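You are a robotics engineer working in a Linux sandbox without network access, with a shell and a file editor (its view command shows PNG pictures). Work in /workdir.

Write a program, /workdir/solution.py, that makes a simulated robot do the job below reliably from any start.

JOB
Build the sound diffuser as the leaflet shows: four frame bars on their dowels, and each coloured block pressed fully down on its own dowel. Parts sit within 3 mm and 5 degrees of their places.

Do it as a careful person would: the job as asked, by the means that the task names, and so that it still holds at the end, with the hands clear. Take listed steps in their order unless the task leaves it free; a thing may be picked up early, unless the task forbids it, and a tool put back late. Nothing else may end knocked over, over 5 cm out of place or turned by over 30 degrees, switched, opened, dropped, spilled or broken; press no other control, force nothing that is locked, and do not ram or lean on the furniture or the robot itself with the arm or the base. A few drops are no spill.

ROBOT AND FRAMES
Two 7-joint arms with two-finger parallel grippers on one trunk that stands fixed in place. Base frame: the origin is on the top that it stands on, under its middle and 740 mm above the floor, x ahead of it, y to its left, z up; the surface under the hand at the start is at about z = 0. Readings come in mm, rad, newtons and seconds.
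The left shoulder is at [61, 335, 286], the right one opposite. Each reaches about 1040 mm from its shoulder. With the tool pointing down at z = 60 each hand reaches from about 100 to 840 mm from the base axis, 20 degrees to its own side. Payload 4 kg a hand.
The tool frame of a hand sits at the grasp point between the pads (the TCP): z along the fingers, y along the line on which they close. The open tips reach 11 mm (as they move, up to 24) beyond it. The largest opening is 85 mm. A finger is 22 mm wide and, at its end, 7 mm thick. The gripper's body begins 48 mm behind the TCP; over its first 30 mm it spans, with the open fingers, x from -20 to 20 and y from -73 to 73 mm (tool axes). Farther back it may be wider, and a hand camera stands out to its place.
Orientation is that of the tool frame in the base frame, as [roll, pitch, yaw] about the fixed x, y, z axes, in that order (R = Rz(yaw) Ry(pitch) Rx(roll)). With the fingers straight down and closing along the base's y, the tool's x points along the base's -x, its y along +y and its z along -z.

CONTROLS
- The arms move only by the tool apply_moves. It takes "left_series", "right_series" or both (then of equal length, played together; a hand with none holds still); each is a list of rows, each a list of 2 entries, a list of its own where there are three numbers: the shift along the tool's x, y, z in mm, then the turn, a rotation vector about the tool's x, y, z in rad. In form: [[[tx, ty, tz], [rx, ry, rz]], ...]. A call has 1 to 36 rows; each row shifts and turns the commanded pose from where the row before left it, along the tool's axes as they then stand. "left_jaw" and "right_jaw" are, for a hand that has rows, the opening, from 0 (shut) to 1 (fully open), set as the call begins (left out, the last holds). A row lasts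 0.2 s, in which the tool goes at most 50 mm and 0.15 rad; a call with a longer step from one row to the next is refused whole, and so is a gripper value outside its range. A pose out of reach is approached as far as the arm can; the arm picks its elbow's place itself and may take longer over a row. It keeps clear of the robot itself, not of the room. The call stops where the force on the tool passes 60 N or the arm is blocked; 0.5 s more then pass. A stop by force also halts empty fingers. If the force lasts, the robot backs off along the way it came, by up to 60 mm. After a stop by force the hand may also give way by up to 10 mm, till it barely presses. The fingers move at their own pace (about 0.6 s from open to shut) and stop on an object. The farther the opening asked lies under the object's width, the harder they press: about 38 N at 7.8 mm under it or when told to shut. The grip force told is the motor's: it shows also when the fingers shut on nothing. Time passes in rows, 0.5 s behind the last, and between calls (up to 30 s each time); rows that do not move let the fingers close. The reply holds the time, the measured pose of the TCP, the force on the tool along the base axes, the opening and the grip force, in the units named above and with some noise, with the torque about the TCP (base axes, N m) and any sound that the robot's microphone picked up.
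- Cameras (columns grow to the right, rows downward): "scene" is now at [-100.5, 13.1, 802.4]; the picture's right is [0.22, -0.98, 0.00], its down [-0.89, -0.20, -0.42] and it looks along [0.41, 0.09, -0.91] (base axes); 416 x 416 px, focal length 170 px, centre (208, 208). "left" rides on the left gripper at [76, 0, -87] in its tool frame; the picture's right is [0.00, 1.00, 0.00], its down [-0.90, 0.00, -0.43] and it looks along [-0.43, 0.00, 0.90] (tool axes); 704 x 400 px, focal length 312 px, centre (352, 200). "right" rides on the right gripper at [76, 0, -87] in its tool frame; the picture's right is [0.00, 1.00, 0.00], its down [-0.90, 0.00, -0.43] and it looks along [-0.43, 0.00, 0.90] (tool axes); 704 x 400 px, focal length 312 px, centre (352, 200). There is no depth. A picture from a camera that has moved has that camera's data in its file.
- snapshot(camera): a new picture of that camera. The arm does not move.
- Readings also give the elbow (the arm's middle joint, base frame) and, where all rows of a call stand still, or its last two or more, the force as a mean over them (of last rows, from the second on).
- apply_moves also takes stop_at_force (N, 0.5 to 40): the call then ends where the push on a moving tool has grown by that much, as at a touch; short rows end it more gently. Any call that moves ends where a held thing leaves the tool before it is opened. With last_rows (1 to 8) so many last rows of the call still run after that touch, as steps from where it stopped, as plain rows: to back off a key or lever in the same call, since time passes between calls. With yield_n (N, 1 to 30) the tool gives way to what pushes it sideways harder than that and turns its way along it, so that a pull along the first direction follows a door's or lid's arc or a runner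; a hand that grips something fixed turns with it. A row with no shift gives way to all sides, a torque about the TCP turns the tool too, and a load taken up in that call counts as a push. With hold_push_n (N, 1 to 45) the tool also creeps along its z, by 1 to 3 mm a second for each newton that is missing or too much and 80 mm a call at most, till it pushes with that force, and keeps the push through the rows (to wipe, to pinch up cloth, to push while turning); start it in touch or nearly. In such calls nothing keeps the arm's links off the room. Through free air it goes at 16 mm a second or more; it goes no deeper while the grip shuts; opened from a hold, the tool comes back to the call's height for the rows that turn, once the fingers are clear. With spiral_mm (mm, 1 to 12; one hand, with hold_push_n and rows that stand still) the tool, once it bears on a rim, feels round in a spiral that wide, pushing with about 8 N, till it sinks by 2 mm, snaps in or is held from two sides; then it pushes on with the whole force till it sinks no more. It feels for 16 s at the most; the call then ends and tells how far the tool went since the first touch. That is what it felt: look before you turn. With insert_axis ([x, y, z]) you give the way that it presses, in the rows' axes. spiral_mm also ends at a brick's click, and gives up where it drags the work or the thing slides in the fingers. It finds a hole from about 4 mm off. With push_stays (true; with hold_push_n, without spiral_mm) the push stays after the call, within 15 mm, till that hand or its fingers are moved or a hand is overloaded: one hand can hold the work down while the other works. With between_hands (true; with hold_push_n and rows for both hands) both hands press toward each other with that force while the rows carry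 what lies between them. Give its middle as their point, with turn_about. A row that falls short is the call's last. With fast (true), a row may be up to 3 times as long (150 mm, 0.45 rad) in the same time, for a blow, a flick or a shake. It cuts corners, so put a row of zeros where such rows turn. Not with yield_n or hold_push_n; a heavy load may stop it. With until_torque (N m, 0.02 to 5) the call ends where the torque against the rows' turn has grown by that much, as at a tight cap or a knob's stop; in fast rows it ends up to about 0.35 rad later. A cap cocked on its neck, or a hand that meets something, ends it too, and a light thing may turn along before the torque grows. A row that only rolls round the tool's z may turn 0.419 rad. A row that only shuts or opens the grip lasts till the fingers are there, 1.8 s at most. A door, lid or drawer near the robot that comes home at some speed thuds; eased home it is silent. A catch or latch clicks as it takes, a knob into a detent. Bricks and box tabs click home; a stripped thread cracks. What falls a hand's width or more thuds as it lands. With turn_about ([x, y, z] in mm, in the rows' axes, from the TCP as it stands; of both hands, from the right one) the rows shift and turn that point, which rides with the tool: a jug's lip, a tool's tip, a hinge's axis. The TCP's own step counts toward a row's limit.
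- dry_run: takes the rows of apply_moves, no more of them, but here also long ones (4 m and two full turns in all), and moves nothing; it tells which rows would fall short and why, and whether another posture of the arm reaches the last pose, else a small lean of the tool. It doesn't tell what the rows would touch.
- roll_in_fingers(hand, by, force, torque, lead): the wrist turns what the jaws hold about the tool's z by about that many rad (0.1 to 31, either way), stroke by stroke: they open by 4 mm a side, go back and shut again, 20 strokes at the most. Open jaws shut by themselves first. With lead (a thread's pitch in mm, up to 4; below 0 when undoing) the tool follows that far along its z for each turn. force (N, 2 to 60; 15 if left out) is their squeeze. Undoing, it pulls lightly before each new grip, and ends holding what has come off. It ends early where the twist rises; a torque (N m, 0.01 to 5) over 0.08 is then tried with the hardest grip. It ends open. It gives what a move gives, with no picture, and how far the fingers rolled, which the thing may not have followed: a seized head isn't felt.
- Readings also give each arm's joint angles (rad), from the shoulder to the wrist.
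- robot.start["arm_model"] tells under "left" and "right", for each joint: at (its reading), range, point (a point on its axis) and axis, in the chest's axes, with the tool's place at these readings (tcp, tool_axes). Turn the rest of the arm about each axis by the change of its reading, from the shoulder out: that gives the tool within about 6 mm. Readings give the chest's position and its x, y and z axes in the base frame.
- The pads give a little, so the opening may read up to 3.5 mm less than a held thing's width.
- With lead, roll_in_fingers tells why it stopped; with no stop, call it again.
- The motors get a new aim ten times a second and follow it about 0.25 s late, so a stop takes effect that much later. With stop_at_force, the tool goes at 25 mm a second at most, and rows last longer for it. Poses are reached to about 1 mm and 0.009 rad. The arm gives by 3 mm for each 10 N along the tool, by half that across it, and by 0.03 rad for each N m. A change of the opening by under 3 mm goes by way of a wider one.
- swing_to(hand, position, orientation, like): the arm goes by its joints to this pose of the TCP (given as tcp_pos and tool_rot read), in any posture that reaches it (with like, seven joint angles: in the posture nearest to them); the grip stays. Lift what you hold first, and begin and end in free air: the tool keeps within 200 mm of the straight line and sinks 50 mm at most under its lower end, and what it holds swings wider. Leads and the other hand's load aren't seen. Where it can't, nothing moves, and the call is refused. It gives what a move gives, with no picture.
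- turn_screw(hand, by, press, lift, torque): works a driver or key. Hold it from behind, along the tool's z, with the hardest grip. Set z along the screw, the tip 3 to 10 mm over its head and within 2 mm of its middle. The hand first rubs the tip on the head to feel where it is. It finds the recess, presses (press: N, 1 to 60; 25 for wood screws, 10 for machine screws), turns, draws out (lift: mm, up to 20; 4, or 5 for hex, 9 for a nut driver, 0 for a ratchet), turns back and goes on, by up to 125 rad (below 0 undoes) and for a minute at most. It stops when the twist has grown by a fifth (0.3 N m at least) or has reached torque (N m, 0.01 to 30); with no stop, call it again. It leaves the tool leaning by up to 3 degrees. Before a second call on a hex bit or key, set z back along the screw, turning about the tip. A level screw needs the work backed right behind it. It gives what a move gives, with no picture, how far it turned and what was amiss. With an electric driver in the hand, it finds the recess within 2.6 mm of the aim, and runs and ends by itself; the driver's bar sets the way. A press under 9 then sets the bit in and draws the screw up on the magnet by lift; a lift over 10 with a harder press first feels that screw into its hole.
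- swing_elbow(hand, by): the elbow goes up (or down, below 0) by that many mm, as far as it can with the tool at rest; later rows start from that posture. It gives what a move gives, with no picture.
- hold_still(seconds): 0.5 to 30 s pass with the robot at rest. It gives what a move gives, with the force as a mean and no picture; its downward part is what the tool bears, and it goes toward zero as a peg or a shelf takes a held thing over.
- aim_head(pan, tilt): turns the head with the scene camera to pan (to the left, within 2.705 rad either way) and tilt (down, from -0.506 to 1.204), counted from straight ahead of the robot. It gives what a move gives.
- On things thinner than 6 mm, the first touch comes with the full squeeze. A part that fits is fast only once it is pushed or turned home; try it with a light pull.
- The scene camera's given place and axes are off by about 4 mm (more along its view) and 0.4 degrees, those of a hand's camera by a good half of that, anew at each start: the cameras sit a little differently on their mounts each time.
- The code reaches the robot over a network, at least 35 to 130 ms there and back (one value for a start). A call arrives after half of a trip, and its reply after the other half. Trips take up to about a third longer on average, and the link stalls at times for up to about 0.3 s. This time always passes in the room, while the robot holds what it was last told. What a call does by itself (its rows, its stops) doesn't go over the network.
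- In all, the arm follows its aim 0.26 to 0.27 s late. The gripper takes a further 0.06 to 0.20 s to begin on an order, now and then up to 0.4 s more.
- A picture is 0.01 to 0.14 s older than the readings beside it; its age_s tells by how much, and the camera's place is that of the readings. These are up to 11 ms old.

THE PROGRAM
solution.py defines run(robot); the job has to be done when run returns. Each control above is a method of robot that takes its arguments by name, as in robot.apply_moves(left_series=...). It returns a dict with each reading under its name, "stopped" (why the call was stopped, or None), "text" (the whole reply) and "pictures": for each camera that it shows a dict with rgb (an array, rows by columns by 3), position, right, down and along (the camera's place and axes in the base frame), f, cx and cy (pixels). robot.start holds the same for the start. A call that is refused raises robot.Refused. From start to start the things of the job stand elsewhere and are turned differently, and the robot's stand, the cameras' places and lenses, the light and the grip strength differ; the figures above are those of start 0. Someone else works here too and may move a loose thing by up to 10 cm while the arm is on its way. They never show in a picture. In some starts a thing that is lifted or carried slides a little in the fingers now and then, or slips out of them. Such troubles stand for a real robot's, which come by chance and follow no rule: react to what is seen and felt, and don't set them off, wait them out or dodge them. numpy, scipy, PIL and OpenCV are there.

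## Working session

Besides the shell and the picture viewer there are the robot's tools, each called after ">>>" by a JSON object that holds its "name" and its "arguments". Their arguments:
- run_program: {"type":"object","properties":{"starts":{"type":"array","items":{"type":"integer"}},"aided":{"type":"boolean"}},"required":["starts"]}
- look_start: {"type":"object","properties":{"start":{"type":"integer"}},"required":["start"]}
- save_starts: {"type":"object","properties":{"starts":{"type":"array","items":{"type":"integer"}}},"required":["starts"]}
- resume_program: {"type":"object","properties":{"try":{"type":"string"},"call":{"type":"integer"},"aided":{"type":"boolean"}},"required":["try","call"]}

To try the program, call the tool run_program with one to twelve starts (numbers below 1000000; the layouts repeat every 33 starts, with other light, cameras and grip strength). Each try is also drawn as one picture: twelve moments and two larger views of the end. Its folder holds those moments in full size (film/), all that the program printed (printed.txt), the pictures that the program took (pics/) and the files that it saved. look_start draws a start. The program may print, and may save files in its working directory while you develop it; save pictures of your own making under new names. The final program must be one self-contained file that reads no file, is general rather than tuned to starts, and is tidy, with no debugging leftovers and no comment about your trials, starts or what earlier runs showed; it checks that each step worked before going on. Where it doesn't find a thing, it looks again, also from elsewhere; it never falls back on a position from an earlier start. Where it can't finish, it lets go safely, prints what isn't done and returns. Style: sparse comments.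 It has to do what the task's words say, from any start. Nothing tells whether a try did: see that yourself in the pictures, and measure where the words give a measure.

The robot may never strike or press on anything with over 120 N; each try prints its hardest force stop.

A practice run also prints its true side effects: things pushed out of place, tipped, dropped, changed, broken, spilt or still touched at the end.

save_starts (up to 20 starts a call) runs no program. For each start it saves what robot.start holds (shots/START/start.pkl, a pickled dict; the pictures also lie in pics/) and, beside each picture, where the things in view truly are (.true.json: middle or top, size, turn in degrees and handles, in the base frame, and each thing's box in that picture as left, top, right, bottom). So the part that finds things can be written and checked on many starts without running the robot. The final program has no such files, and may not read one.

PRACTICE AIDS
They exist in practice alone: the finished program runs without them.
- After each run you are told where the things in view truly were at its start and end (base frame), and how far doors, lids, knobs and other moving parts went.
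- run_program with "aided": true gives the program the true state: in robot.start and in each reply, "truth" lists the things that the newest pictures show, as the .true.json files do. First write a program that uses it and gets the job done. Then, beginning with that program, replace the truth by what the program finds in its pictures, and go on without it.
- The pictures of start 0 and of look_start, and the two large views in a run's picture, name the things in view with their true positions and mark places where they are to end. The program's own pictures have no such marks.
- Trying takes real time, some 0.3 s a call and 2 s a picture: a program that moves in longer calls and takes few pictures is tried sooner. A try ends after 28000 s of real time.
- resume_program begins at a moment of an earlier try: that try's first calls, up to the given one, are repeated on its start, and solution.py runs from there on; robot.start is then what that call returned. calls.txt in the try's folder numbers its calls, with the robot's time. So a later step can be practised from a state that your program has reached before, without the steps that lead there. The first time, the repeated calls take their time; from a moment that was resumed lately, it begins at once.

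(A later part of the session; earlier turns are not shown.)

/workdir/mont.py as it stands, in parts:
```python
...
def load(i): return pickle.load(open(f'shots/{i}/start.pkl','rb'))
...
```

View /workdir/tmp/m.png

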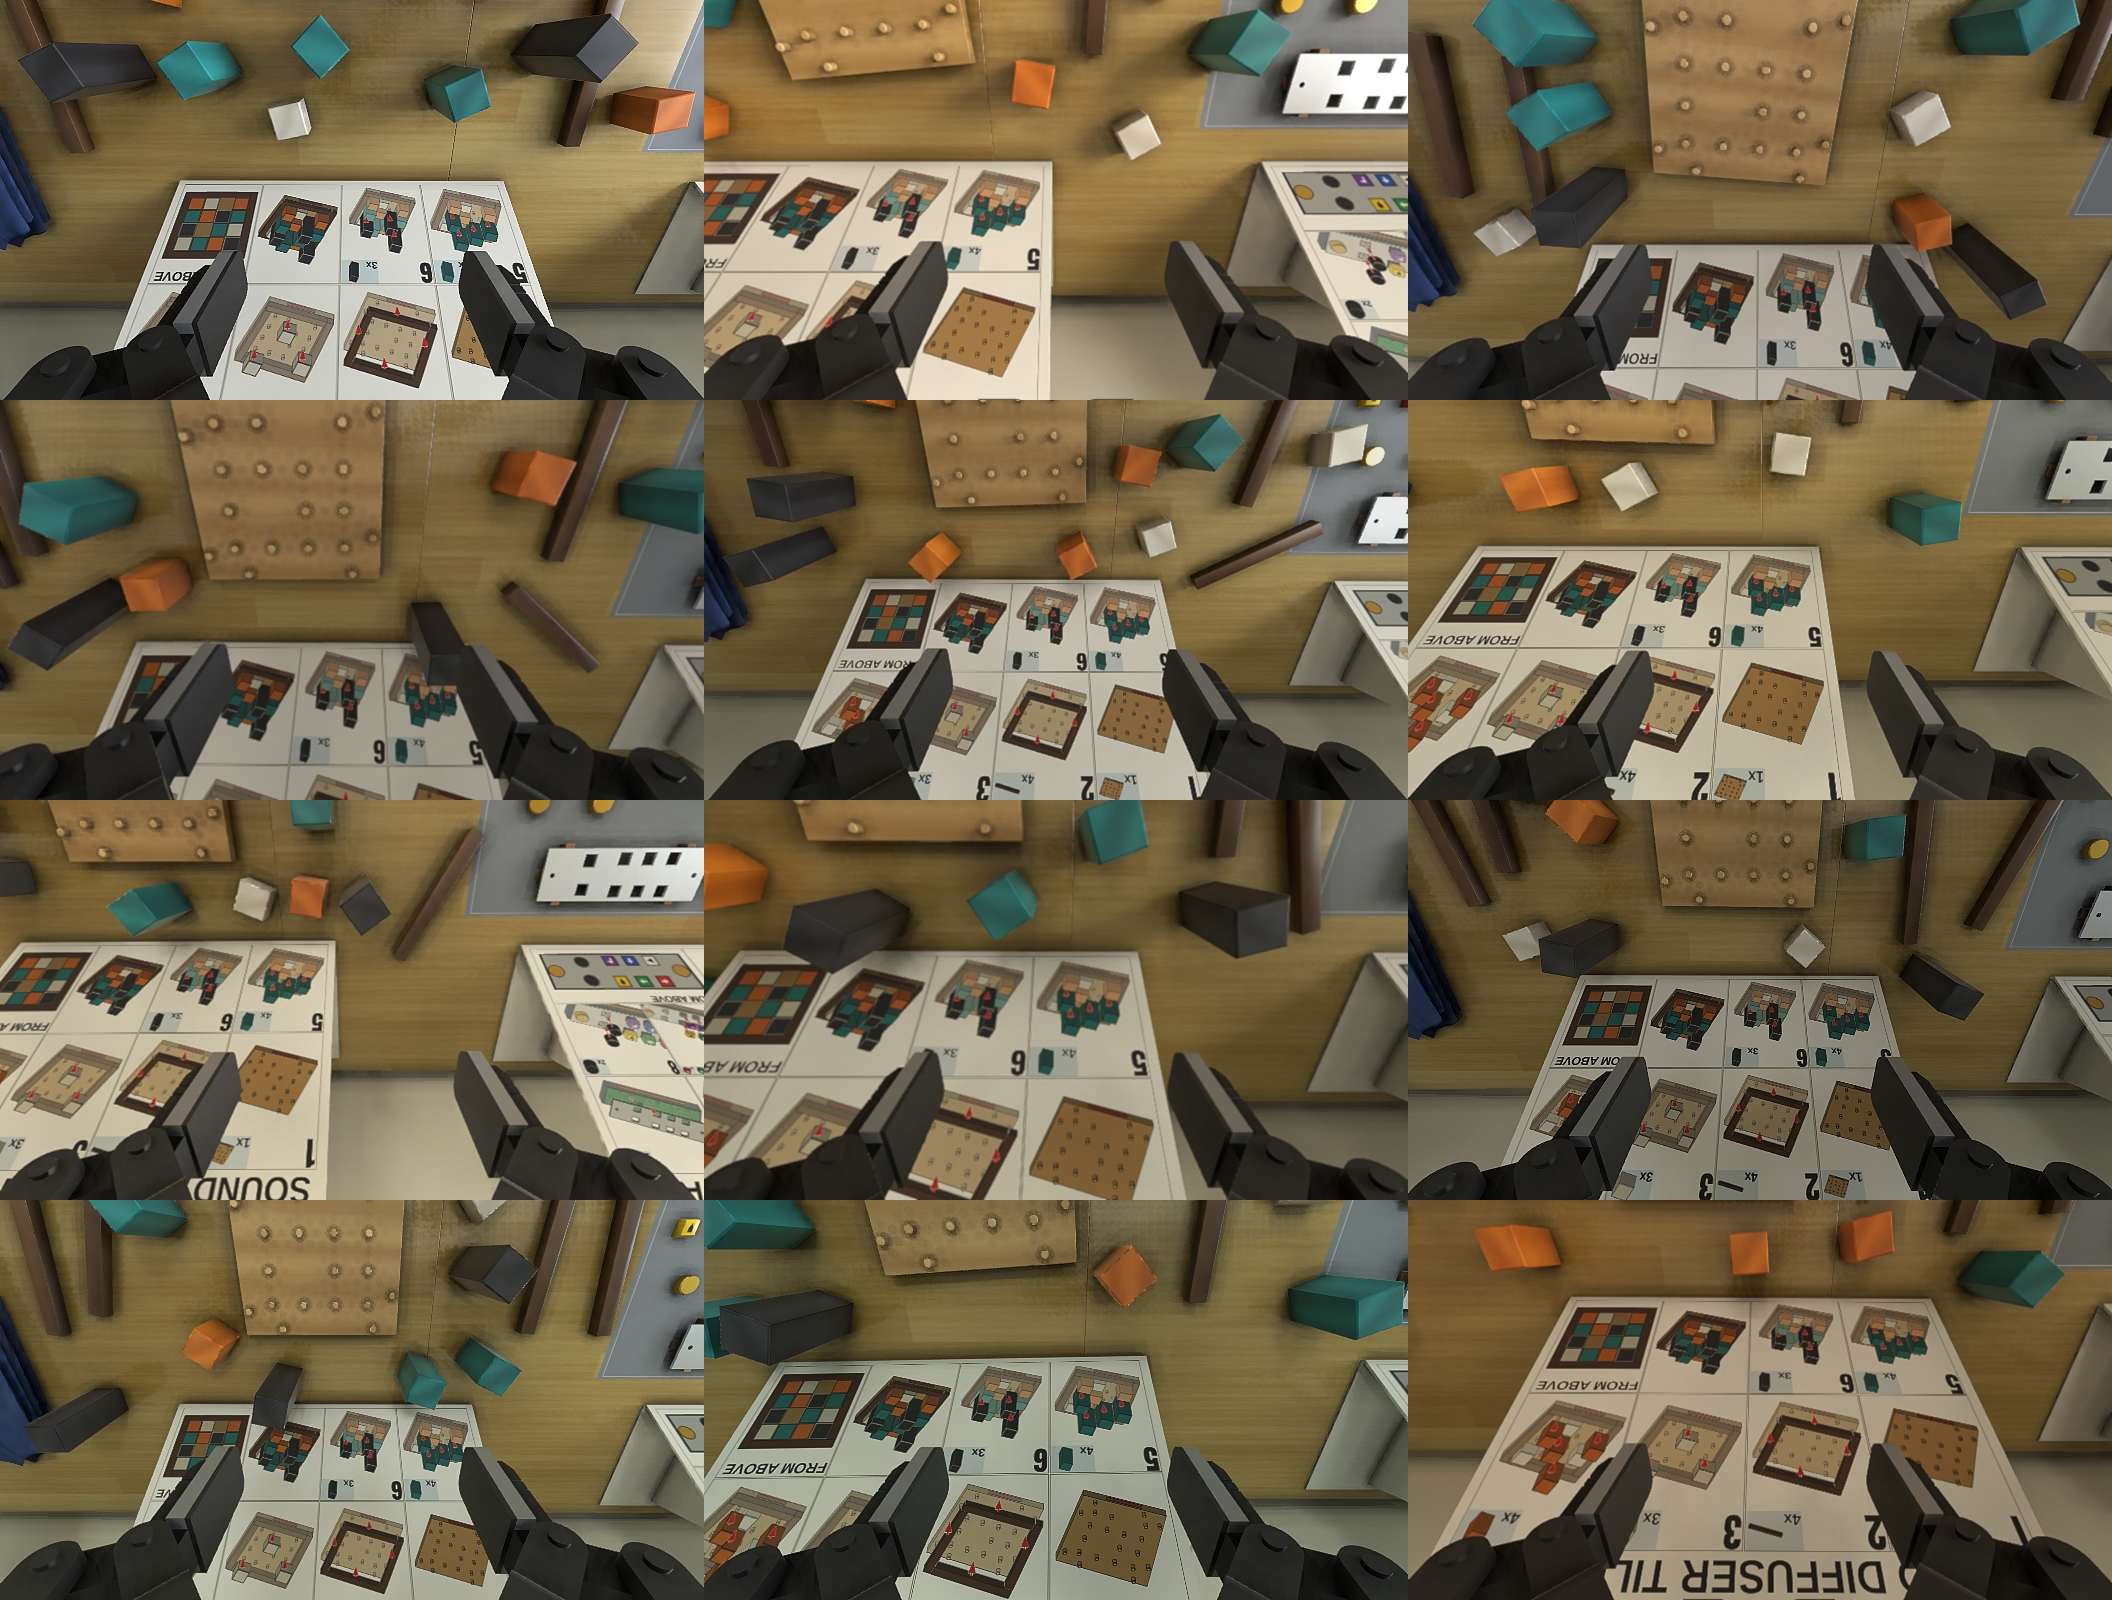

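```bash
cd /workdir; cat > lib0.py <<'E'
import numpy as np, math
from scipy.spatial.transform import Rotation as Ro, Slerp
def rotm(r): return Ro.from_euler('xyz',r).as_matrix()
def down(yaw,tilt=0.0):
    # yaw 0: camera toward the robot
    return Ro.from_euler('z',yaw).as_matrix()@Ro.from_euler('y',tilt).as_matrix()@np.diag([-1.,1,-1])
class B:
    def __init__(s,robot): s.r=robot; s.st=robot.start
    def pose(s,h): return np.array(s.st[h+'_tcp_pos'],float),rotm(s.st[h+'_tool_rot'])
    def rows(s,p,R,p1,R1,step=45,ang=0.14):
        w=Ro.from_matrix(R.T@R1).as_rotvec(); d=np.array(p1,float)-p
        n=max(1,math.ceil(max(np.linalg.norm(d)/step,np.linalg.norm(w)/ang)))
        out=[];Q=R.copy();dR=Ro.from_rotvec(w/n).as_matrix()
        for i in range(n):
            out.append([(Q.T@d/n).tolist(),(w/n).tolist()]);Q=Q@dR
        return out
    def go(s,h,p1,R1=None,jaw=None,step=45,**k):
        p,R=s.pose(h)
        if R1 is None:R1=R
        rows=s.rows(p,R,p1,R1,step)
        while rows:
            a={h+'_series':rows[:36]};rows=rows[36:]
            if jaw is not None:a[h+'_jaw']=jaw
            s.st=s.r.apply_moves(**a,**k)
            if s.st['stopped']:break
        p,R=s.pose(h)
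        print(h,'go',np.round(p1,1),'->',p,'angerr',np.round(Ro.from_matrix(R@R1.T).as_rotvec(),4),s.st['stopped'],s.st[h+'_wrist_force'],s.st[h+'_width'],s.st[h+'_joint angles'],s.st['time'],list(s.st.get('pictures',{})))
        return s.st
E
cat lib0.py > solution.py; cat >> solution.py <<'E'
def run(robot):
    b=B(robot)
    b.go('left',[330,60,300],down(0))
    print(b.st['text'])
    b.go('left',[380,-20,200],down(0,-0.7))
    r=robot.snapshot(camera='left'); print(r.keys(), r['text'])
    b.go('left',[440,-20,140],down(0,-0.7))
    robot.snapshot(camera='left')
    b.go('left',[440,100,160],down(0,-0.7))
    robot.snapshot(camera='left')
    b.go('left',[440,100,230],down(0,-0.7))
    robot.snapshot(camera='left')
    b.go('left',[440,-10,230],down(0,-0.7))
    robot.snapshot(camera='left')
    b.go('left',[219,79,200],down(0,0))
    robot.snapshot(camera='left')
    b.go('left',[200,79,110],down(0,0))
    robot.snapshot(camera='left')
    b.go('left',[180,79,110],down(0,0.43))
    robot.snapshot(camera='left')
    b.go('left',[180,79,300],down(0,0.43))
    robot.snapshot(camera='left')
E
```

```text
(no output)
```

>>> {"name": "run_program", "arguments": {"starts": [0], "aided": true}}

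```text
start 0: the program ran to its end; ended at 17 s after 19 calls; force stops 0; side effects: none; picture: runs/003_start0/film.png
truly, at the start (base frame, mm): diffuser back board middle [219.0, 79.0, 15.0], turned -88.0 degrees; frame bar middle [389.0, 366.0, 9.0], turned -179.0 degrees; frame bar middle [87.0, -141.0, 9.0], turned -74.0 degrees; frame bar middle [219.0, 422.0, 9.0], turned 166.0 degrees; frame bar middle [399.0, -231.0, 9.0], turned 2.0 degrees; white block middle [166.0, 238.0, 18.0], turned -93.0 degrees; white block middle [441.0, 32.0, 18.0], turned 12.0 degrees; white block middle [200.0, 322.0, 18.0], turned -11.0 degrees; orange block middle [274.0, -167.0, 30.0], turned -87.0 degrees; orange block middle [427.0, 429.0, 30.0], turned -167.0 degrees; orange block middle [309.0, -89.0, 30.0], turned -103.0 degrees; orange block middle [294.0, 305.0, 30.0], turned -93.0 degrees; teal block middle [387.0, -45.0, 43.0], turned 118.0 degrees; teal block middle [295.0, 242.0, 43.0], turned -113.0 degrees; teal block middle [368.0, 75.0, 43.0], turned 133.0 degrees; teal block middle [408.0, 208.0, 43.0], turned -155.0 degrees
truly, at the end (base frame, mm): diffuser back board middle [219.0, 79.0, 15.0], turned -88.0 degrees; frame bar middle [389.0, 366.0, 9.0], turned -179.0 degrees; frame bar middle [87.0, -141.0, 9.0], turned -74.0 degrees; frame bar middle [219.0, 422.0, 9.0], turned 166.0 degrees; frame bar middle [399.0, -231.0, 9.0], turned 2.0 degrees; white block middle [166.0, 238.0, 18.0], turned -93.0 degrees; white block middle [441.0, 32.0, 18.0], turned 12.0 degrees; white block middle [200.0, 322.0, 18.0], turned -11.0 degrees; orange block middle [274.0, -167.0, 30.0], turned -87.0 degrees; orange block middle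 [427.0, 429.0, 30.0], turned -167.0 degrees; orange block middle [309.0, -89.0, 30.0], turned -103.0 degrees; orange block middle [294.0, 305.0, 30.0], turned -93.0 degrees; teal block middle [387.0, -45.0, 43.0], turned 118.0 degrees; teal block middle [295.0, 242.0, 43.0], turned -113.0 degrees; teal block middle [368.0, 75.0, 43.0], turned 133.0 degrees; teal block middle [408.0, 208.0, 43.0], turned -155.0 degrees
left go [330  60 300] -> [329.4  61.5 300. ] angerr [-0.0004 -0.002   0.0006] None [-0.5, -0.8, -0.3] 85.1 [0.365, 0.227, -0.518, 1.658, 0.119, 1.288, 2.236] 1.4 []
time: 1.4
left_tcp_pos: [329.4, 61.5, 300.0]
left_tool_rot: [3.142, 0.002, -3.141]
left_wrist_force: [-0.5, -0.8, -0.3]
left_moment: [0.0, 0.01, 0.01]
left_width: 85.1
left_grip_force: 0.1
left_joint angles: [0.365, 0.227, -0.518, 1.658, 0.119, 1.288, 2.236]
left_elbow: [149.0, 303.4, 696.6]
right_tcp_pos: [457.3, -293.7, 276.7]
right_tool_rot: [3.141, 0.0, 3.141]
right_wrist_force: [-0.3, 0.0, -0.9]
right_moment: [-0.01, 0.01, 0.01]
right_width: 85.4
right_grip_force: 0.0
right_joint angles: [-0.768, 0.703, -1.515, 1.644, 0.705, 1.477, 2.335]
right_elbow: [243.3, -523.3, 612.4]
left joints allow a turn about the tool's z of: [0.873, -5.411]
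chest position: [0.0, -0.0, 285.9]
chest axes: [[1.0, 0.0, 0.0], [0.0, 1.0, 0.0], [0.0, 0.0, 1.0]]
head pan, tilt: [0.216, 1.138]
left go [380 -20 200] -> [379.9 -21.9 200.3] angerr [0.0012 0.002  0.0046] None [0.0, 0.5, 0.1] 85.1 [1.293, 0.401, 0.073, 2.016, 1.019, 0.756, 1.124] 3.2 []
dict_keys(['stopped', 'text', 'taken', 'truth', 'pictures']) taken
left go [440 -20 140] -> [439.2 -19.9 138.4] angerr [ 0.0027 -0.     -0.0043] None [0.4, -0.7, -0.1] 85.1 [1.213, 0.565, 0.166, 2.016, 1.232, 0.552, 0.979] 4.5 []
left go [440 100 160] -> [441.2  99.8 161.9] angerr [-0.0043  0.     -0.0052] None [-1.3, -0.8, 0.6] 85.1 [1.14, 0.368, 0.309, 2.316, 1.599, 0.405, 0.77] 5.8 []
left go [440 100 230] -> [441.1 100.  230.5] angerr [-0.0027 -0.001   0.0043] None [0.1, 1.3, 0.2] 85.1 [0.934, 0.192, 0.038, 2.206, 1.15, 0.578, 1.288] 7.1 []
left go [440 -10 230] -> [440.1  -8.8 228. ] angerr [ 0.0043  0.002  -0.002 ] None [0.1, -0.1, 0.0] 85.1 [1.035, 0.374, -0.054, 1.939, 1.025, 0.752, 1.309] 9.2 []
left go [219  79 200] -> [219.2  78.3 199.7] angerr [-0.0036 -0.002   0.0004] None [0.3, -0.2, -0.5] 85.1 [0.686, 0.136, -0.351, 2.11, 0.059, 0.902, 2.072] 12.0 []
left go [200  79 110] -> [198.3  80.1 109.6] angerr [ 0.0056 -0.     -0.0016] None [0.5, -0.5, -0.2] 85.1 [0.831, 0.318, -0.286, 2.288, 0.171, 0.559, 1.895] 13.4 []
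left go [180  79 110] -> [180.4  77.7 110.4] angerr [ 0.0014 -0.001   0.0029] None [0.0, 0.4, -0.9] 85.1 [0.456, 0.524, -0.45, 2.11, -0.147, 0.838, 2.37] 15.0 []
left go [180  79 300] -> [180.1  80.6 299.4] angerr [-0.0014 -0.002   0.0023] None [0.8, -0.7, 0.0] 85.1 [0.332, 0.182, -0.529, 1.806, -0.234, 1.463, 2.332] 16.7 []
```

```bash
cd /workdir; ls -R runs/003_start0; cat runs/003_start0/calls.txt | cut -c1-200
```

```text
runs/003_start0:
calls.txt
film
film.png
pics
printed.txt
solution.py

runs/003_start0/film:
00_0s.png
01_0s.png
02_6s.png
03_6s.png
04_6s.png
05_6s.png
06_12s.png
07_12s.png
08_12s.png
09_12s.png
10_17s.png
11_17s.png

runs/003_start0/pics:
000_left.json
000_left.png
000_right.json
000_right.png
000_scene.json
000_scene.png
003_left.json
003_left.png
005_left.json
005_left.png
008_left.json
008_left.png
010_left.json
010_left.png
012_left.json
012_left.png
015_left.json
015_left.png
017_left.json
017_left.png
019_left.json
019_left.png
021_left.json
021_left.png
1 1.4 s apply_moves
2 3.2 s apply_moves
3 3.3 s snapshot
4 4.5 s apply_moves
5 4.6 s snapshot
6 5.8 s apply_moves
7 5.9 s snapshot
8 7.1 s apply_moves
9 7.2 s snapshot
10 9.2 s apply_moves
11 9.3 s snapshot
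12 12.0 s apply_moves
13 12.1 s snapshot
14 13.4 s apply_moves
15 13.5 s snapshot
16 15.0 s apply_moves
17 15.1 s snapshot
18 16.7 s apply_moves
19 16.8 s snapshot
```

View /workdir/runs/003_start0/film.png

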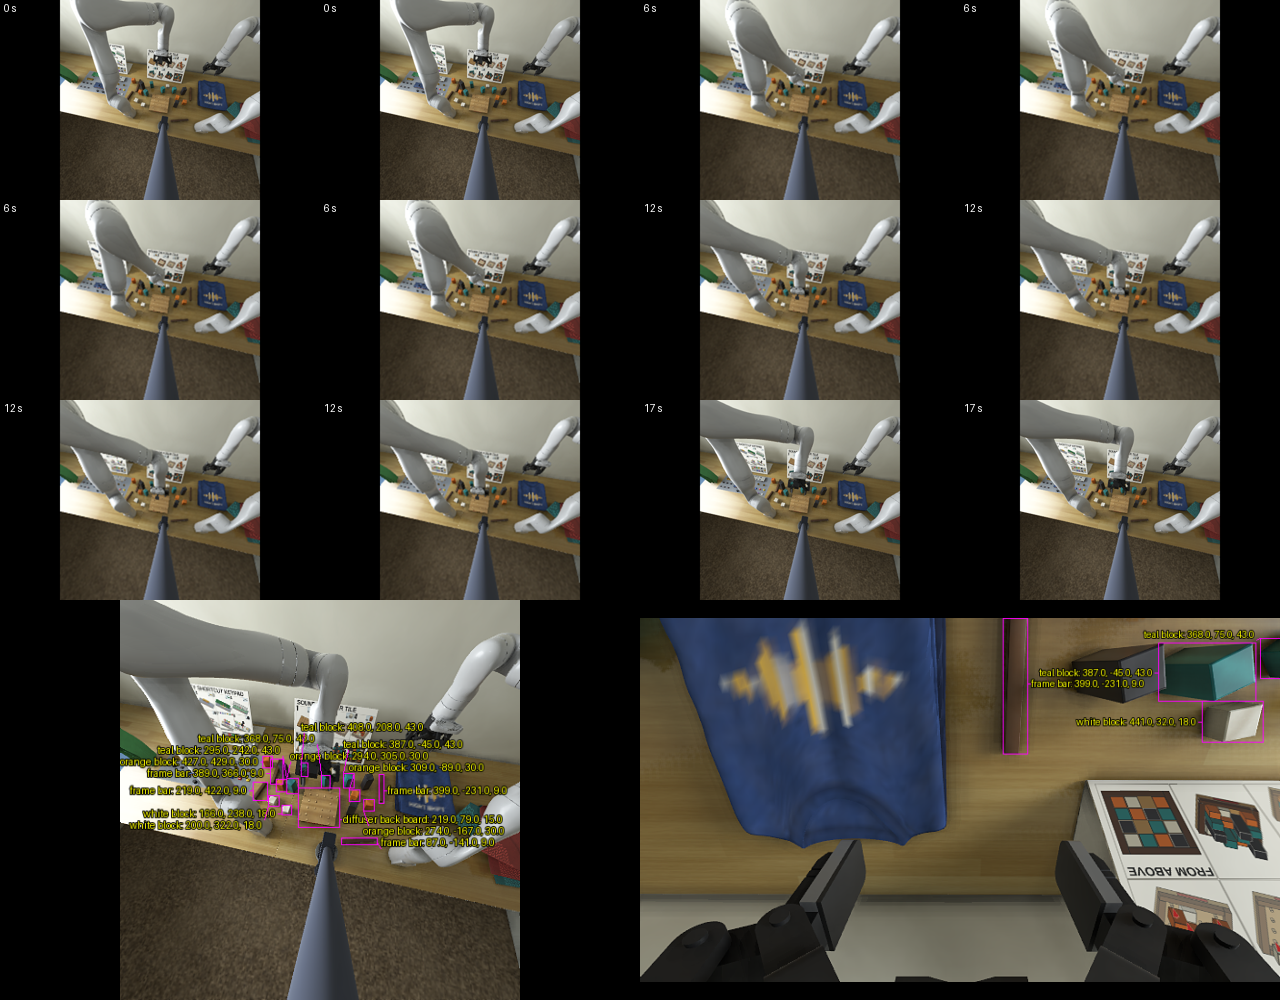

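```bash
cd /workdir; python3 - <<'E'
import cv2,numpy as np
d='runs/003_start0/pics/'
L=lambda n:cv2.imread(d+f'{n:03d}_left.png')
M=np.vstack([np.hstack([L(a)[::-1,::-1],L(b)[::-1,::-1]]) for a,b in[(5,8),(10,12)]])
cv2.imwrite('tmp/m.png',cv2.resize(M,None,fx=1.4,fy=1.4,interpolation=cv2.INTER_CUBIC))
M=np.vstack([np.hstack([L(a),L(b)]) for a,b in[(15,17),(19,21)]])
cv2.imwrite('tmp/m2.png',cv2.resize(M,None,fx=1.4,fy=1.4,interpolation=cv2.INTER_CUBIC))
E
```

```text
(no output)
```

View /workdir/tmp/m.png

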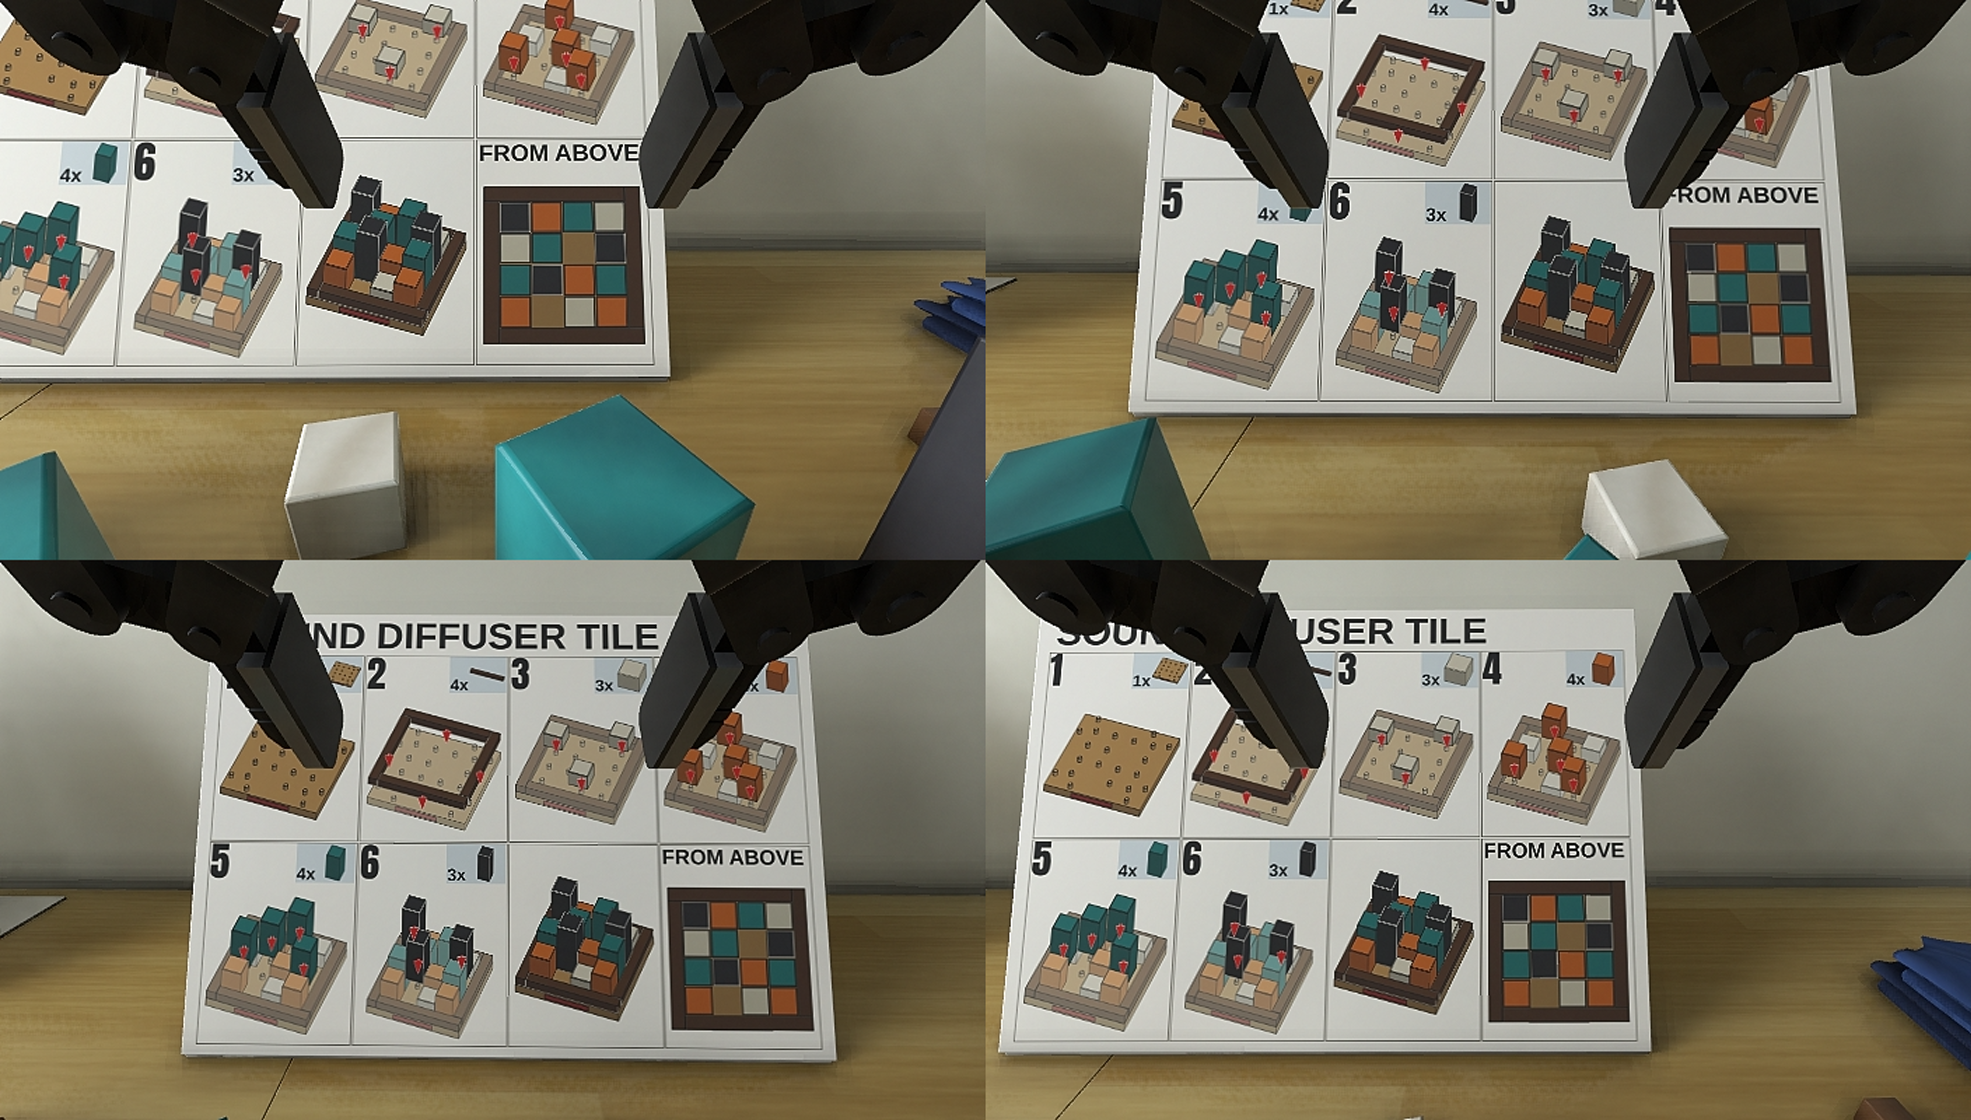

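View /workdir/tmp/m2.png

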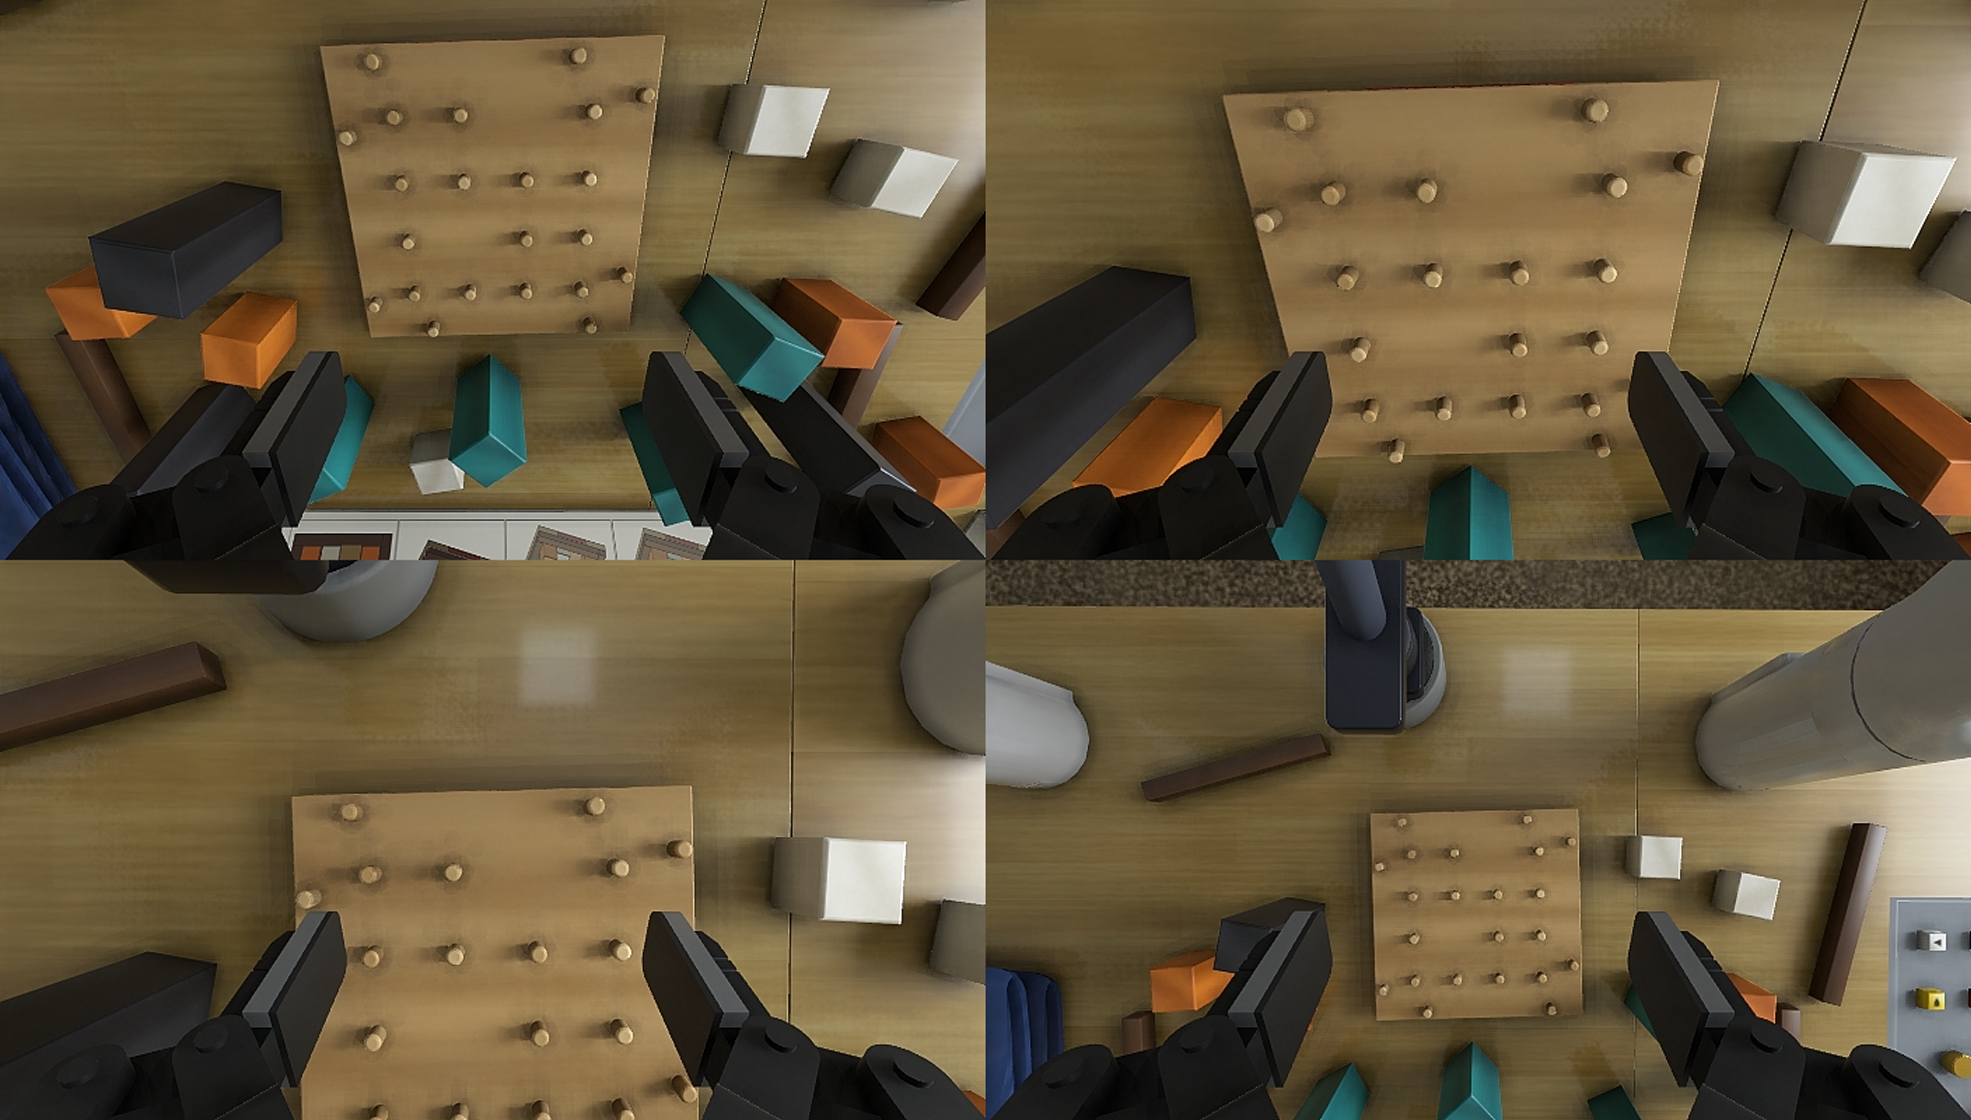

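```bash
cd /workdir; cat > lib0.py <<'E'
import numpy as np, math, pickle
from scipy.spatial.transform import Rotation as Ro
def rotm(r): return Ro.from_euler('xyz',r).as_matrix()
def down(yaw,tilt=0.0):
    return Ro.from_euler('z',yaw).as_matrix()@Ro.from_euler('y',tilt).as_matrix()@np.diag([-1.,1,-1])
class B:
    def __init__(s,robot):
        s.r=robot; s.st=robot.start; s.cmd={h:s.pose(h) for h in('left','right')}; s.shots=[]
    def pose(s,h): return np.array(s.st[h+'_tcp_pos'],float),rotm(s.st[h+'_tool_rot'])
    def rows(s,p,R,p1,R1,step=45,ang=0.14):
        w=Ro.from_matrix(R.T@R1).as_rotvec(); d=np.array(p1,float)-p
        n=max(1,math.ceil(max(np.linalg.norm(d)/step,np.linalg.norm(w)/ang)))
        out=[];Q=R.copy();dR=Ro.from_rotvec(w/n).as_matrix()
        for i in range(n):
            out.append([(Q.T@d/n).tolist(),(w/n).tolist()]);Q=Q@dR
        return out
    def go(s,h,p1,R1=None,jaw=None,step=45,still=0,**k):
        p,R=s.cmd[h]
        if R1 is None:R1=R
        p1=np.array(p1,float)
        rows=s.rows(p,R,p1,R1,step)+[[[0,0,0],[0,0,0]]]*still
        while rows:
            a={h+'_series':rows[:36]};rows=rows[36:]
            if jaw is not None:a[h+'_jaw']=jaw
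            s.st=s.r.apply_moves(**a,**k)
            if s.st['stopped']:break
        p,R=s.pose(h)
        s.cmd[h]=(p1,R1) if not s.st['stopped'] else (p,R)
        print(h[0],np.round(p1,1),'err',np.round(p-p1,1),np.round(1000*Ro.from_matrix(R@R1.T).as_rotvec()),s.st['stopped'],s.st[h+'_wrist_force'],s.st[h+'_width'],s.st['time'])
        return s.st
    def snap(s,h):
        r=s.r.snapshot(camera=h); p=r['pictures'][h]; p['tool']=s.pose(h); p['hand']=h; p['truth']=r.get('truth'); p['width']=s.st[h+'_width']
        s.shots.append(p); return p
    def save(s): pickle.dump(s.shots,open('shots.pkl','wb'))
E
cat lib0.py > solution.py; cat >> solution.py <<'E'
def run(robot):
    b=B(robot)
    c=np.array([219,79,0.])
    h='left'
    b.go(h,[330,60,300],down(0))
    for yaw,z,t in[(0,170,0),(0.7,170,0),(-0.8,170,0),(-1.57,160,0),(-2.4,170,0),(-3.1,150,0),(-3.1,240,0),(-1.57,260,0),(0,260,0),(0,130,0)]:
        b.go(h,c+[0,0,z]+down(yaw)@[-25,0,0],down(yaw,t))
        b.snap(h)
    p=b.cmd[h][0]
    b.go(h,p);b.go(h,p,still=5)
    for d in [[.3,0,0],[.6,0,0],[.9,0,0],[1.2,0,0],[.9,0,0],[.6,0,0],[.3,0,0],[0,0,0],[0,.5,0],[0,1,0],[0,.5,0],[0,0,0],[0,0,-10],[0,0,-20],[0,0,-10],[0,0,0]]:
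        b.go(h,p+d)
    for j in (0.6,0.42,0.2,0):
        b.go(h,p,jaw=j,still=3); b.snap(h)
    b.save()
    print(robot.dry_run(left_series=[[[0,500,0],[0,0,0]],[[0,0,0],[0,0,2.0]]]))
E
```

```text
(no output)
```

>>> {"name": "run_program", "arguments": {"starts": [0]}}

```text
start 0: the program ran to its end; ended at 45 s after 48 calls; force stops 0; side effects: none; picture: runs/004_start0/film.png
truly, at the start (base frame, mm): diffuser back board middle [219.0, 79.0, 15.0], turned -88.0 degrees; frame bar middle [389.0, 366.0, 9.0], turned -179.0 degrees; frame bar middle [87.0, -141.0, 9.0], turned -74.0 degrees; frame bar middle [219.0, 422.0, 9.0], turned 166.0 degrees; frame bar middle [399.0, -231.0, 9.0], turned 2.0 degrees; white block middle [166.0, 238.0, 18.0], turned -93.0 degrees; white block middle [441.0, 32.0, 18.0], turned 12.0 degrees; white block middle [200.0, 322.0, 18.0], turned -11.0 degrees; orange block middle [274.0, -167.0, 30.0], turned -87.0 degrees; orange block middle [427.0, 429.0, 30.0], turned -167.0 degrees; orange block middle [309.0, -89.0, 30.0], turned -103.0 degrees; orange block middle [294.0, 305.0, 30.0], turned -93.0 degrees; teal block middle [387.0, -45.0, 43.0], turned 118.0 degrees; teal block middle [295.0, 242.0, 43.0], turned -113.0 degrees; teal block middle [368.0, 75.0, 43.0], turned 133.0 degrees; teal block middle [408.0, 208.0, 43.0], turned -155.0 degrees
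truly, at the end (base frame, mm): diffuser back board middle [219.0, 79.0, 15.0], turned -88.0 degrees; frame bar middle [389.0, 366.0, 9.0], turned -179.0 degrees; frame bar middle [87.0, -141.0, 9.0], turned -74.0 degrees; frame bar middle [219.0, 422.0, 9.0], turned 166.0 degrees; frame bar middle [399.0, -231.0, 9.0], turned 2.0 degrees; white block middle [166.0, 238.0, 18.0], turned -93.0 degrees; white block middle [441.0, 32.0, 18.0], turned 12.0 degrees; white block middle [200.0, 322.0, 18.0], turned -11.0 degrees; orange block middle [274.0, -167.0, 30.0], turned -87.0 degrees; orange block middle [427.0, 429.0, 30.0], turned -167.0 degrees; orange block middle [309.0, -89.0, 30.0], turned -103.0 degrees; orange block middle [294.0, 305.0, 30.0], turned -93.0 degrees; teal block middle [387.0, -45.0, 43.0], turned 118.0 degrees; teal block middle [295.0, 242.0, 43.0], turned -113.0 degrees; teal block middle [368.0, 75.0, 43.0], turned 133.0 degrees; teal block middle [408.0, 208.0, 43.0], turned -155.0 degrees
  13.  -54.1] [  4.  -4. 467.] None [-0.7, 0.1, 0.4] 85.1 20.9
l [244.  79. 130.] err [ -3.1  13.3 -53.9] [ -0.  -5. 467.] None [-0.1, 0.6, -0.5] 85.1 21.9
l [244.  79. 130.] err [ -3.2  13.2 -54. ] [ -0.  -5. 467.] None [0.3, 0.1, -0.2] 85.1 23.7
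l [244.3  79.  130. ] err [ -3.5  13.2 -54. ] [ -0.  -5. 467.] None [0.0, 0.0, -0.1] 85.1 24.5
l [244.6  79.  130. ] err [ -2.8  13.2 -55.1] [ -0.  -5. 467.] None [0.2, 0.4, 0.3] 85.1 25.3
l [244.9  79.  130. ] err [ -3.1  13.2 -55.1] [ -0.  -5. 467.] None [0.0, -1.1, -0.5] 85.1 26.2
l [245.2  79.  130. ] err [ -3.4  13.2 -55.1] [ -0.  -5. 467.] None [0.1, -0.8, 0.8] 85.1 27.0
l [244.9  79.  130. ] err [ -3.1  13.2 -55.1] [ -0.  -5. 467.] None [-0.1, 0.8, -0.3] 85.1 27.8
l [244.6  79.  130. ] err [ -2.8  13.2 -55.1] [ -0.  -5. 467.] None [0.2, 0.5, 0.5] 85.1 28.6
l [244.3  79.  130. ] err [ -3.3  13.3 -55. ] [ -0.  -5. 467.] None [0.7, 0.0, 0.0] 85.1 29.5
l [244.  79. 130.] err [ -3.   13.2 -55. ] [ -0.  -5. 467.] None [-0.5, -0.2, 0.3] 85.1 30.3
l [244.   79.5 130. ] err [ -3.   12.7 -55. ] [ -0.  -5. 467.] None [0.0, -0.5, -0.1] 85.1 31.1
l [244.  80. 130.] err [ -3.4  13.3 -54.8] [ -0.  -5. 467.] None [1.3, 0.4, 0.1] 85.1 32.0
l [244.   79.5 130. ] err [ -3.4  13.7 -54.8] [ -0.  -5. 467.] None [0.0, -0.1, 0.7] 85.1 32.8
l [244.  79. 130.] err [ -3.   12.7 -55.1] [ -0.  -5. 467.] None [1.0, 0.0, 0.0] 85.1 33.6
l [244.  79. 120.] err [ -3.1  13.5 -54.3] [ -0.  -5. 465.] None [0.3, 0.1, -0.1] 85.1 34.4
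l [244.  79. 110.] err [ -3.5  12.5 -54.2] [  0.  -3. 467.] None [-0.1, 0.2, 0.4] 85.1 35.3
l [244.  79. 120.] err [ -3.4  12.9 -54.4] [ -0.  -5. 467.] None [0.7, -0.9, 0.5] 85.1 36.1
l [244.  79. 130.] err [ -3.5  12.8 -54.7] [ -2.  -6. 467.] None [0.3, 0.3, 0.1] 85.1 36.9
l [244.  79. 130.] err [ -3.5  12.8 -54.9] [ -0.  -5. 467.] None [0.2, 0.3, 0.2] 51.4 38.7
l [244.  79. 130.] err [ -3.5  12.8 -54.9] [ -0.  -5. 467.] None [-0.3, -0.4, 0.0] 35.3 40.9
l [244.  79. 130.] err [ -3.5  12.8 -54.9] [ -0.  -5. 467.] None [-0.5, 0.2, 0.8] 17.1 42.8
l [244.  79. 130.] err [ -3.5  12.8 -54.9] [ -0.  -5. 467.] None [0.9, 0.4, -0.8] 0.0 44.7
{'stopped': None, 'text': 'left hand would fall short: row 1, 2 (row 1: joint 4 at its end (1 is at the shoulder); short by 411.0 mm and 0.0 rad; another posture of the arm reaches the last pose)', 'left hand would fall short': 'row 1, 2 (row 1: joint 4 at its end (1 is at the shoulder); short by 411.0 mm and 0.0 rad; another posture of the arm reaches the last pose)', 'pictures': {}}
```

```bash
cd /workdir; head -14 runs/004_start0/printed.txt; ls runs/004_start0; sed -n 1,24p runs/004_start0/calls.txt
```

```text
l [330.  60. 300.] err [-0.6  1.5  0. ] [-0. -2.  1.] None [-0.5, -0.8, -0.3] 85.1 1.4
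l [244.  79. 170.] err [-0.4 -0.5 -0.2] [ 2. -2.  1.] None [-0.6, 0.3, -0.4] 85.1 2.8
l [238.1  95.1 170. ] err [ 0.1 -0.2 -0.3] [1. 1. 2.] None [-1.1, 0.3, 0.1] 85.1 4.5
l [236.4  61.1 170. ] err [ 0.3 -0.1  0.4] [-3. -0.  2.] None [-0.5, 0.3, 0.3] 85.1 7.4
l [219.  54. 160.] err [0.1 0.9 0. ] [-2.  2.  0.] None [-0.3, 0.5, -0.2] 85.1 9.3
l [200.6  62.1 170. ] err [ 0.2  0.1 -0.5] [2. 3. 1.] None [0.3, -0.4, -0.2] 85.1 11.3
l [194.  78. 150.] err [ 3.7 -9.5 12.7] [ -2.  -0. 461.] None [0.1, 0.0, -0.1] 85.1 12.6
l [194.  78. 240.] err [  2.3  -8.6 -54.2] [ -1.  -2. 462.] None [-1.0, 0.8, -0.4] 85.1 13.5
l [219.  54. 260.] err [ 10.7   5.  -54.8] [  0.  -2. 469.] None [0.4, 0.8, -0.5] 85.1 16.5
l [244.  79. 260.] err [ -2.9  13.3 -55. ] [ -0.  -5. 470.] None [0.2, -0.7, -1.1] 85.1 19.6
l [244.  79. 130.] err [ -3.6  13.  -54.1] [  4.  -4. 467.] None [-0.7, 0.1, 0.4] 85.1 20.9
l [244.  79. 130.] err [ -3.1  13.3 -53.9] [ -0.  -5. 467.] None [-0.1, 0.6, -0.5] 85.1 21.9
l [244.  79. 130.] err [ -3.2  13.2 -54. ] [ -0.  -5. 467.] None [0.3, 0.1, -0.2] 85.1 23.7
l [244.3  79.  130. ] err [ -3.5  13.2 -54. ] [ -0.  -5. 467.] None [0.0, 0.0, -0.1] 85.1 24.5
calls.txt
film
film.png
pics
printed.txt
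shots.pkl
solution.py
1 1.4 s apply_moves
2 2.8 s apply_moves
3 2.9 s snapshot
4 4.5 s apply_moves
5 4.6 s snapshot
6 7.4 s apply_moves
7 7.5 s snapshot
8 9.3 s apply_moves
9 9.4 s snapshot
10 11.3 s apply_moves
11 11.4 s snapshot
12 12.6 s apply_moves
13 12.7 s snapshot
14 13.5 s apply_moves
15 13.6 s snapshot
16 16.5 s apply_moves
17 16.6 s snapshot
18 19.6 s apply_moves
19 19.7 s snapshot
20 20.9 s apply_moves
21 21.0 s snapshot
22 21.9 s apply_moves
23 23.7 s apply_moves
24 24.5 s apply_moves
```

```bash
cd /workdir; cat > vis0.py <<'E'
import numpy as np,cv2,pickle
from scipy.spatial.transform import Rotation as Ro
def camR(p): return np.array([p['right'],p['down'],p['along']],float)
def proj(p,X):
    q=(np.asarray(X,float)-p['position'])@camR(p).T
    return q[...,:2]/q[...,2:]*p['f']+[p['cx'],p['cy']]
def rect(p,c,yaw,z,half,res):
    n=int(2*half/res); u=(np.arange(n)-(n-1)/2)*res
    U,V=np.meshgrid(u,-u)
    X=np.stack([c[0]+U*np.cos(yaw)-V*np.sin(yaw),c[1]+U*np.sin(yaw)+V*np.cos(yaw),np.full_like(U,z)],-1)
    m=(proj(p,X)-0.5).astype(np.float32)
    return cv2.remap(p['rgb'],m[...,0],m[...,1],cv2.INTER_CUBIC)
E
python3 - <<'E'
from vis0 import *
S=pickle.load(open('runs/004_start0/shots.pkl','rb'))
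for p in S[:3]:
    t,R=p['tool']; print(R.T@(p['position']-t),(camR(p)@R).round(4).tolist(),p['f'],p['age_s'])
ims=[rect(S[i],(219,79),np.radians(-88),30,105,0.35) for i in (0,1,3,4,8,9)]
cv2.imwrite('tmp/m.png',np.vstack([np.hstack(ims[:3]),np.hstack(ims[3:])])[...,::-1])
ims=[S[i]['rgb'] for i in (10,11,12,13)]
cv2.imwrite('tmp/m2.png',np.vstack([np.hstack(ims[:2]),np.hstack(ims[2:])])[...,::-1])
E
```

```text
[ 74.3265195    0.38231312 -86.74832757] [[-0.0006, 1.0, 0.0005], [-0.9034, -0.0004, -0.429], [-0.429, -0.0009, 0.9034]] 312.4 0.047
[ 74.61191938  -0.31110785 -86.50060519] [[-0.0025, 1.0, -0.0003], [-0.9026, -0.0024, -0.4306], [-0.4306, -0.0008, 0.9026]] 312.4 0.037
[ 75.29686305   1.13430895 -86.35268241] [[-0.0002, 0.9999, 0.0002], [-0.9026, -0.0001, -0.4304], [-0.4304, -0.0004, 0.9026]] 312.4 0.03
```

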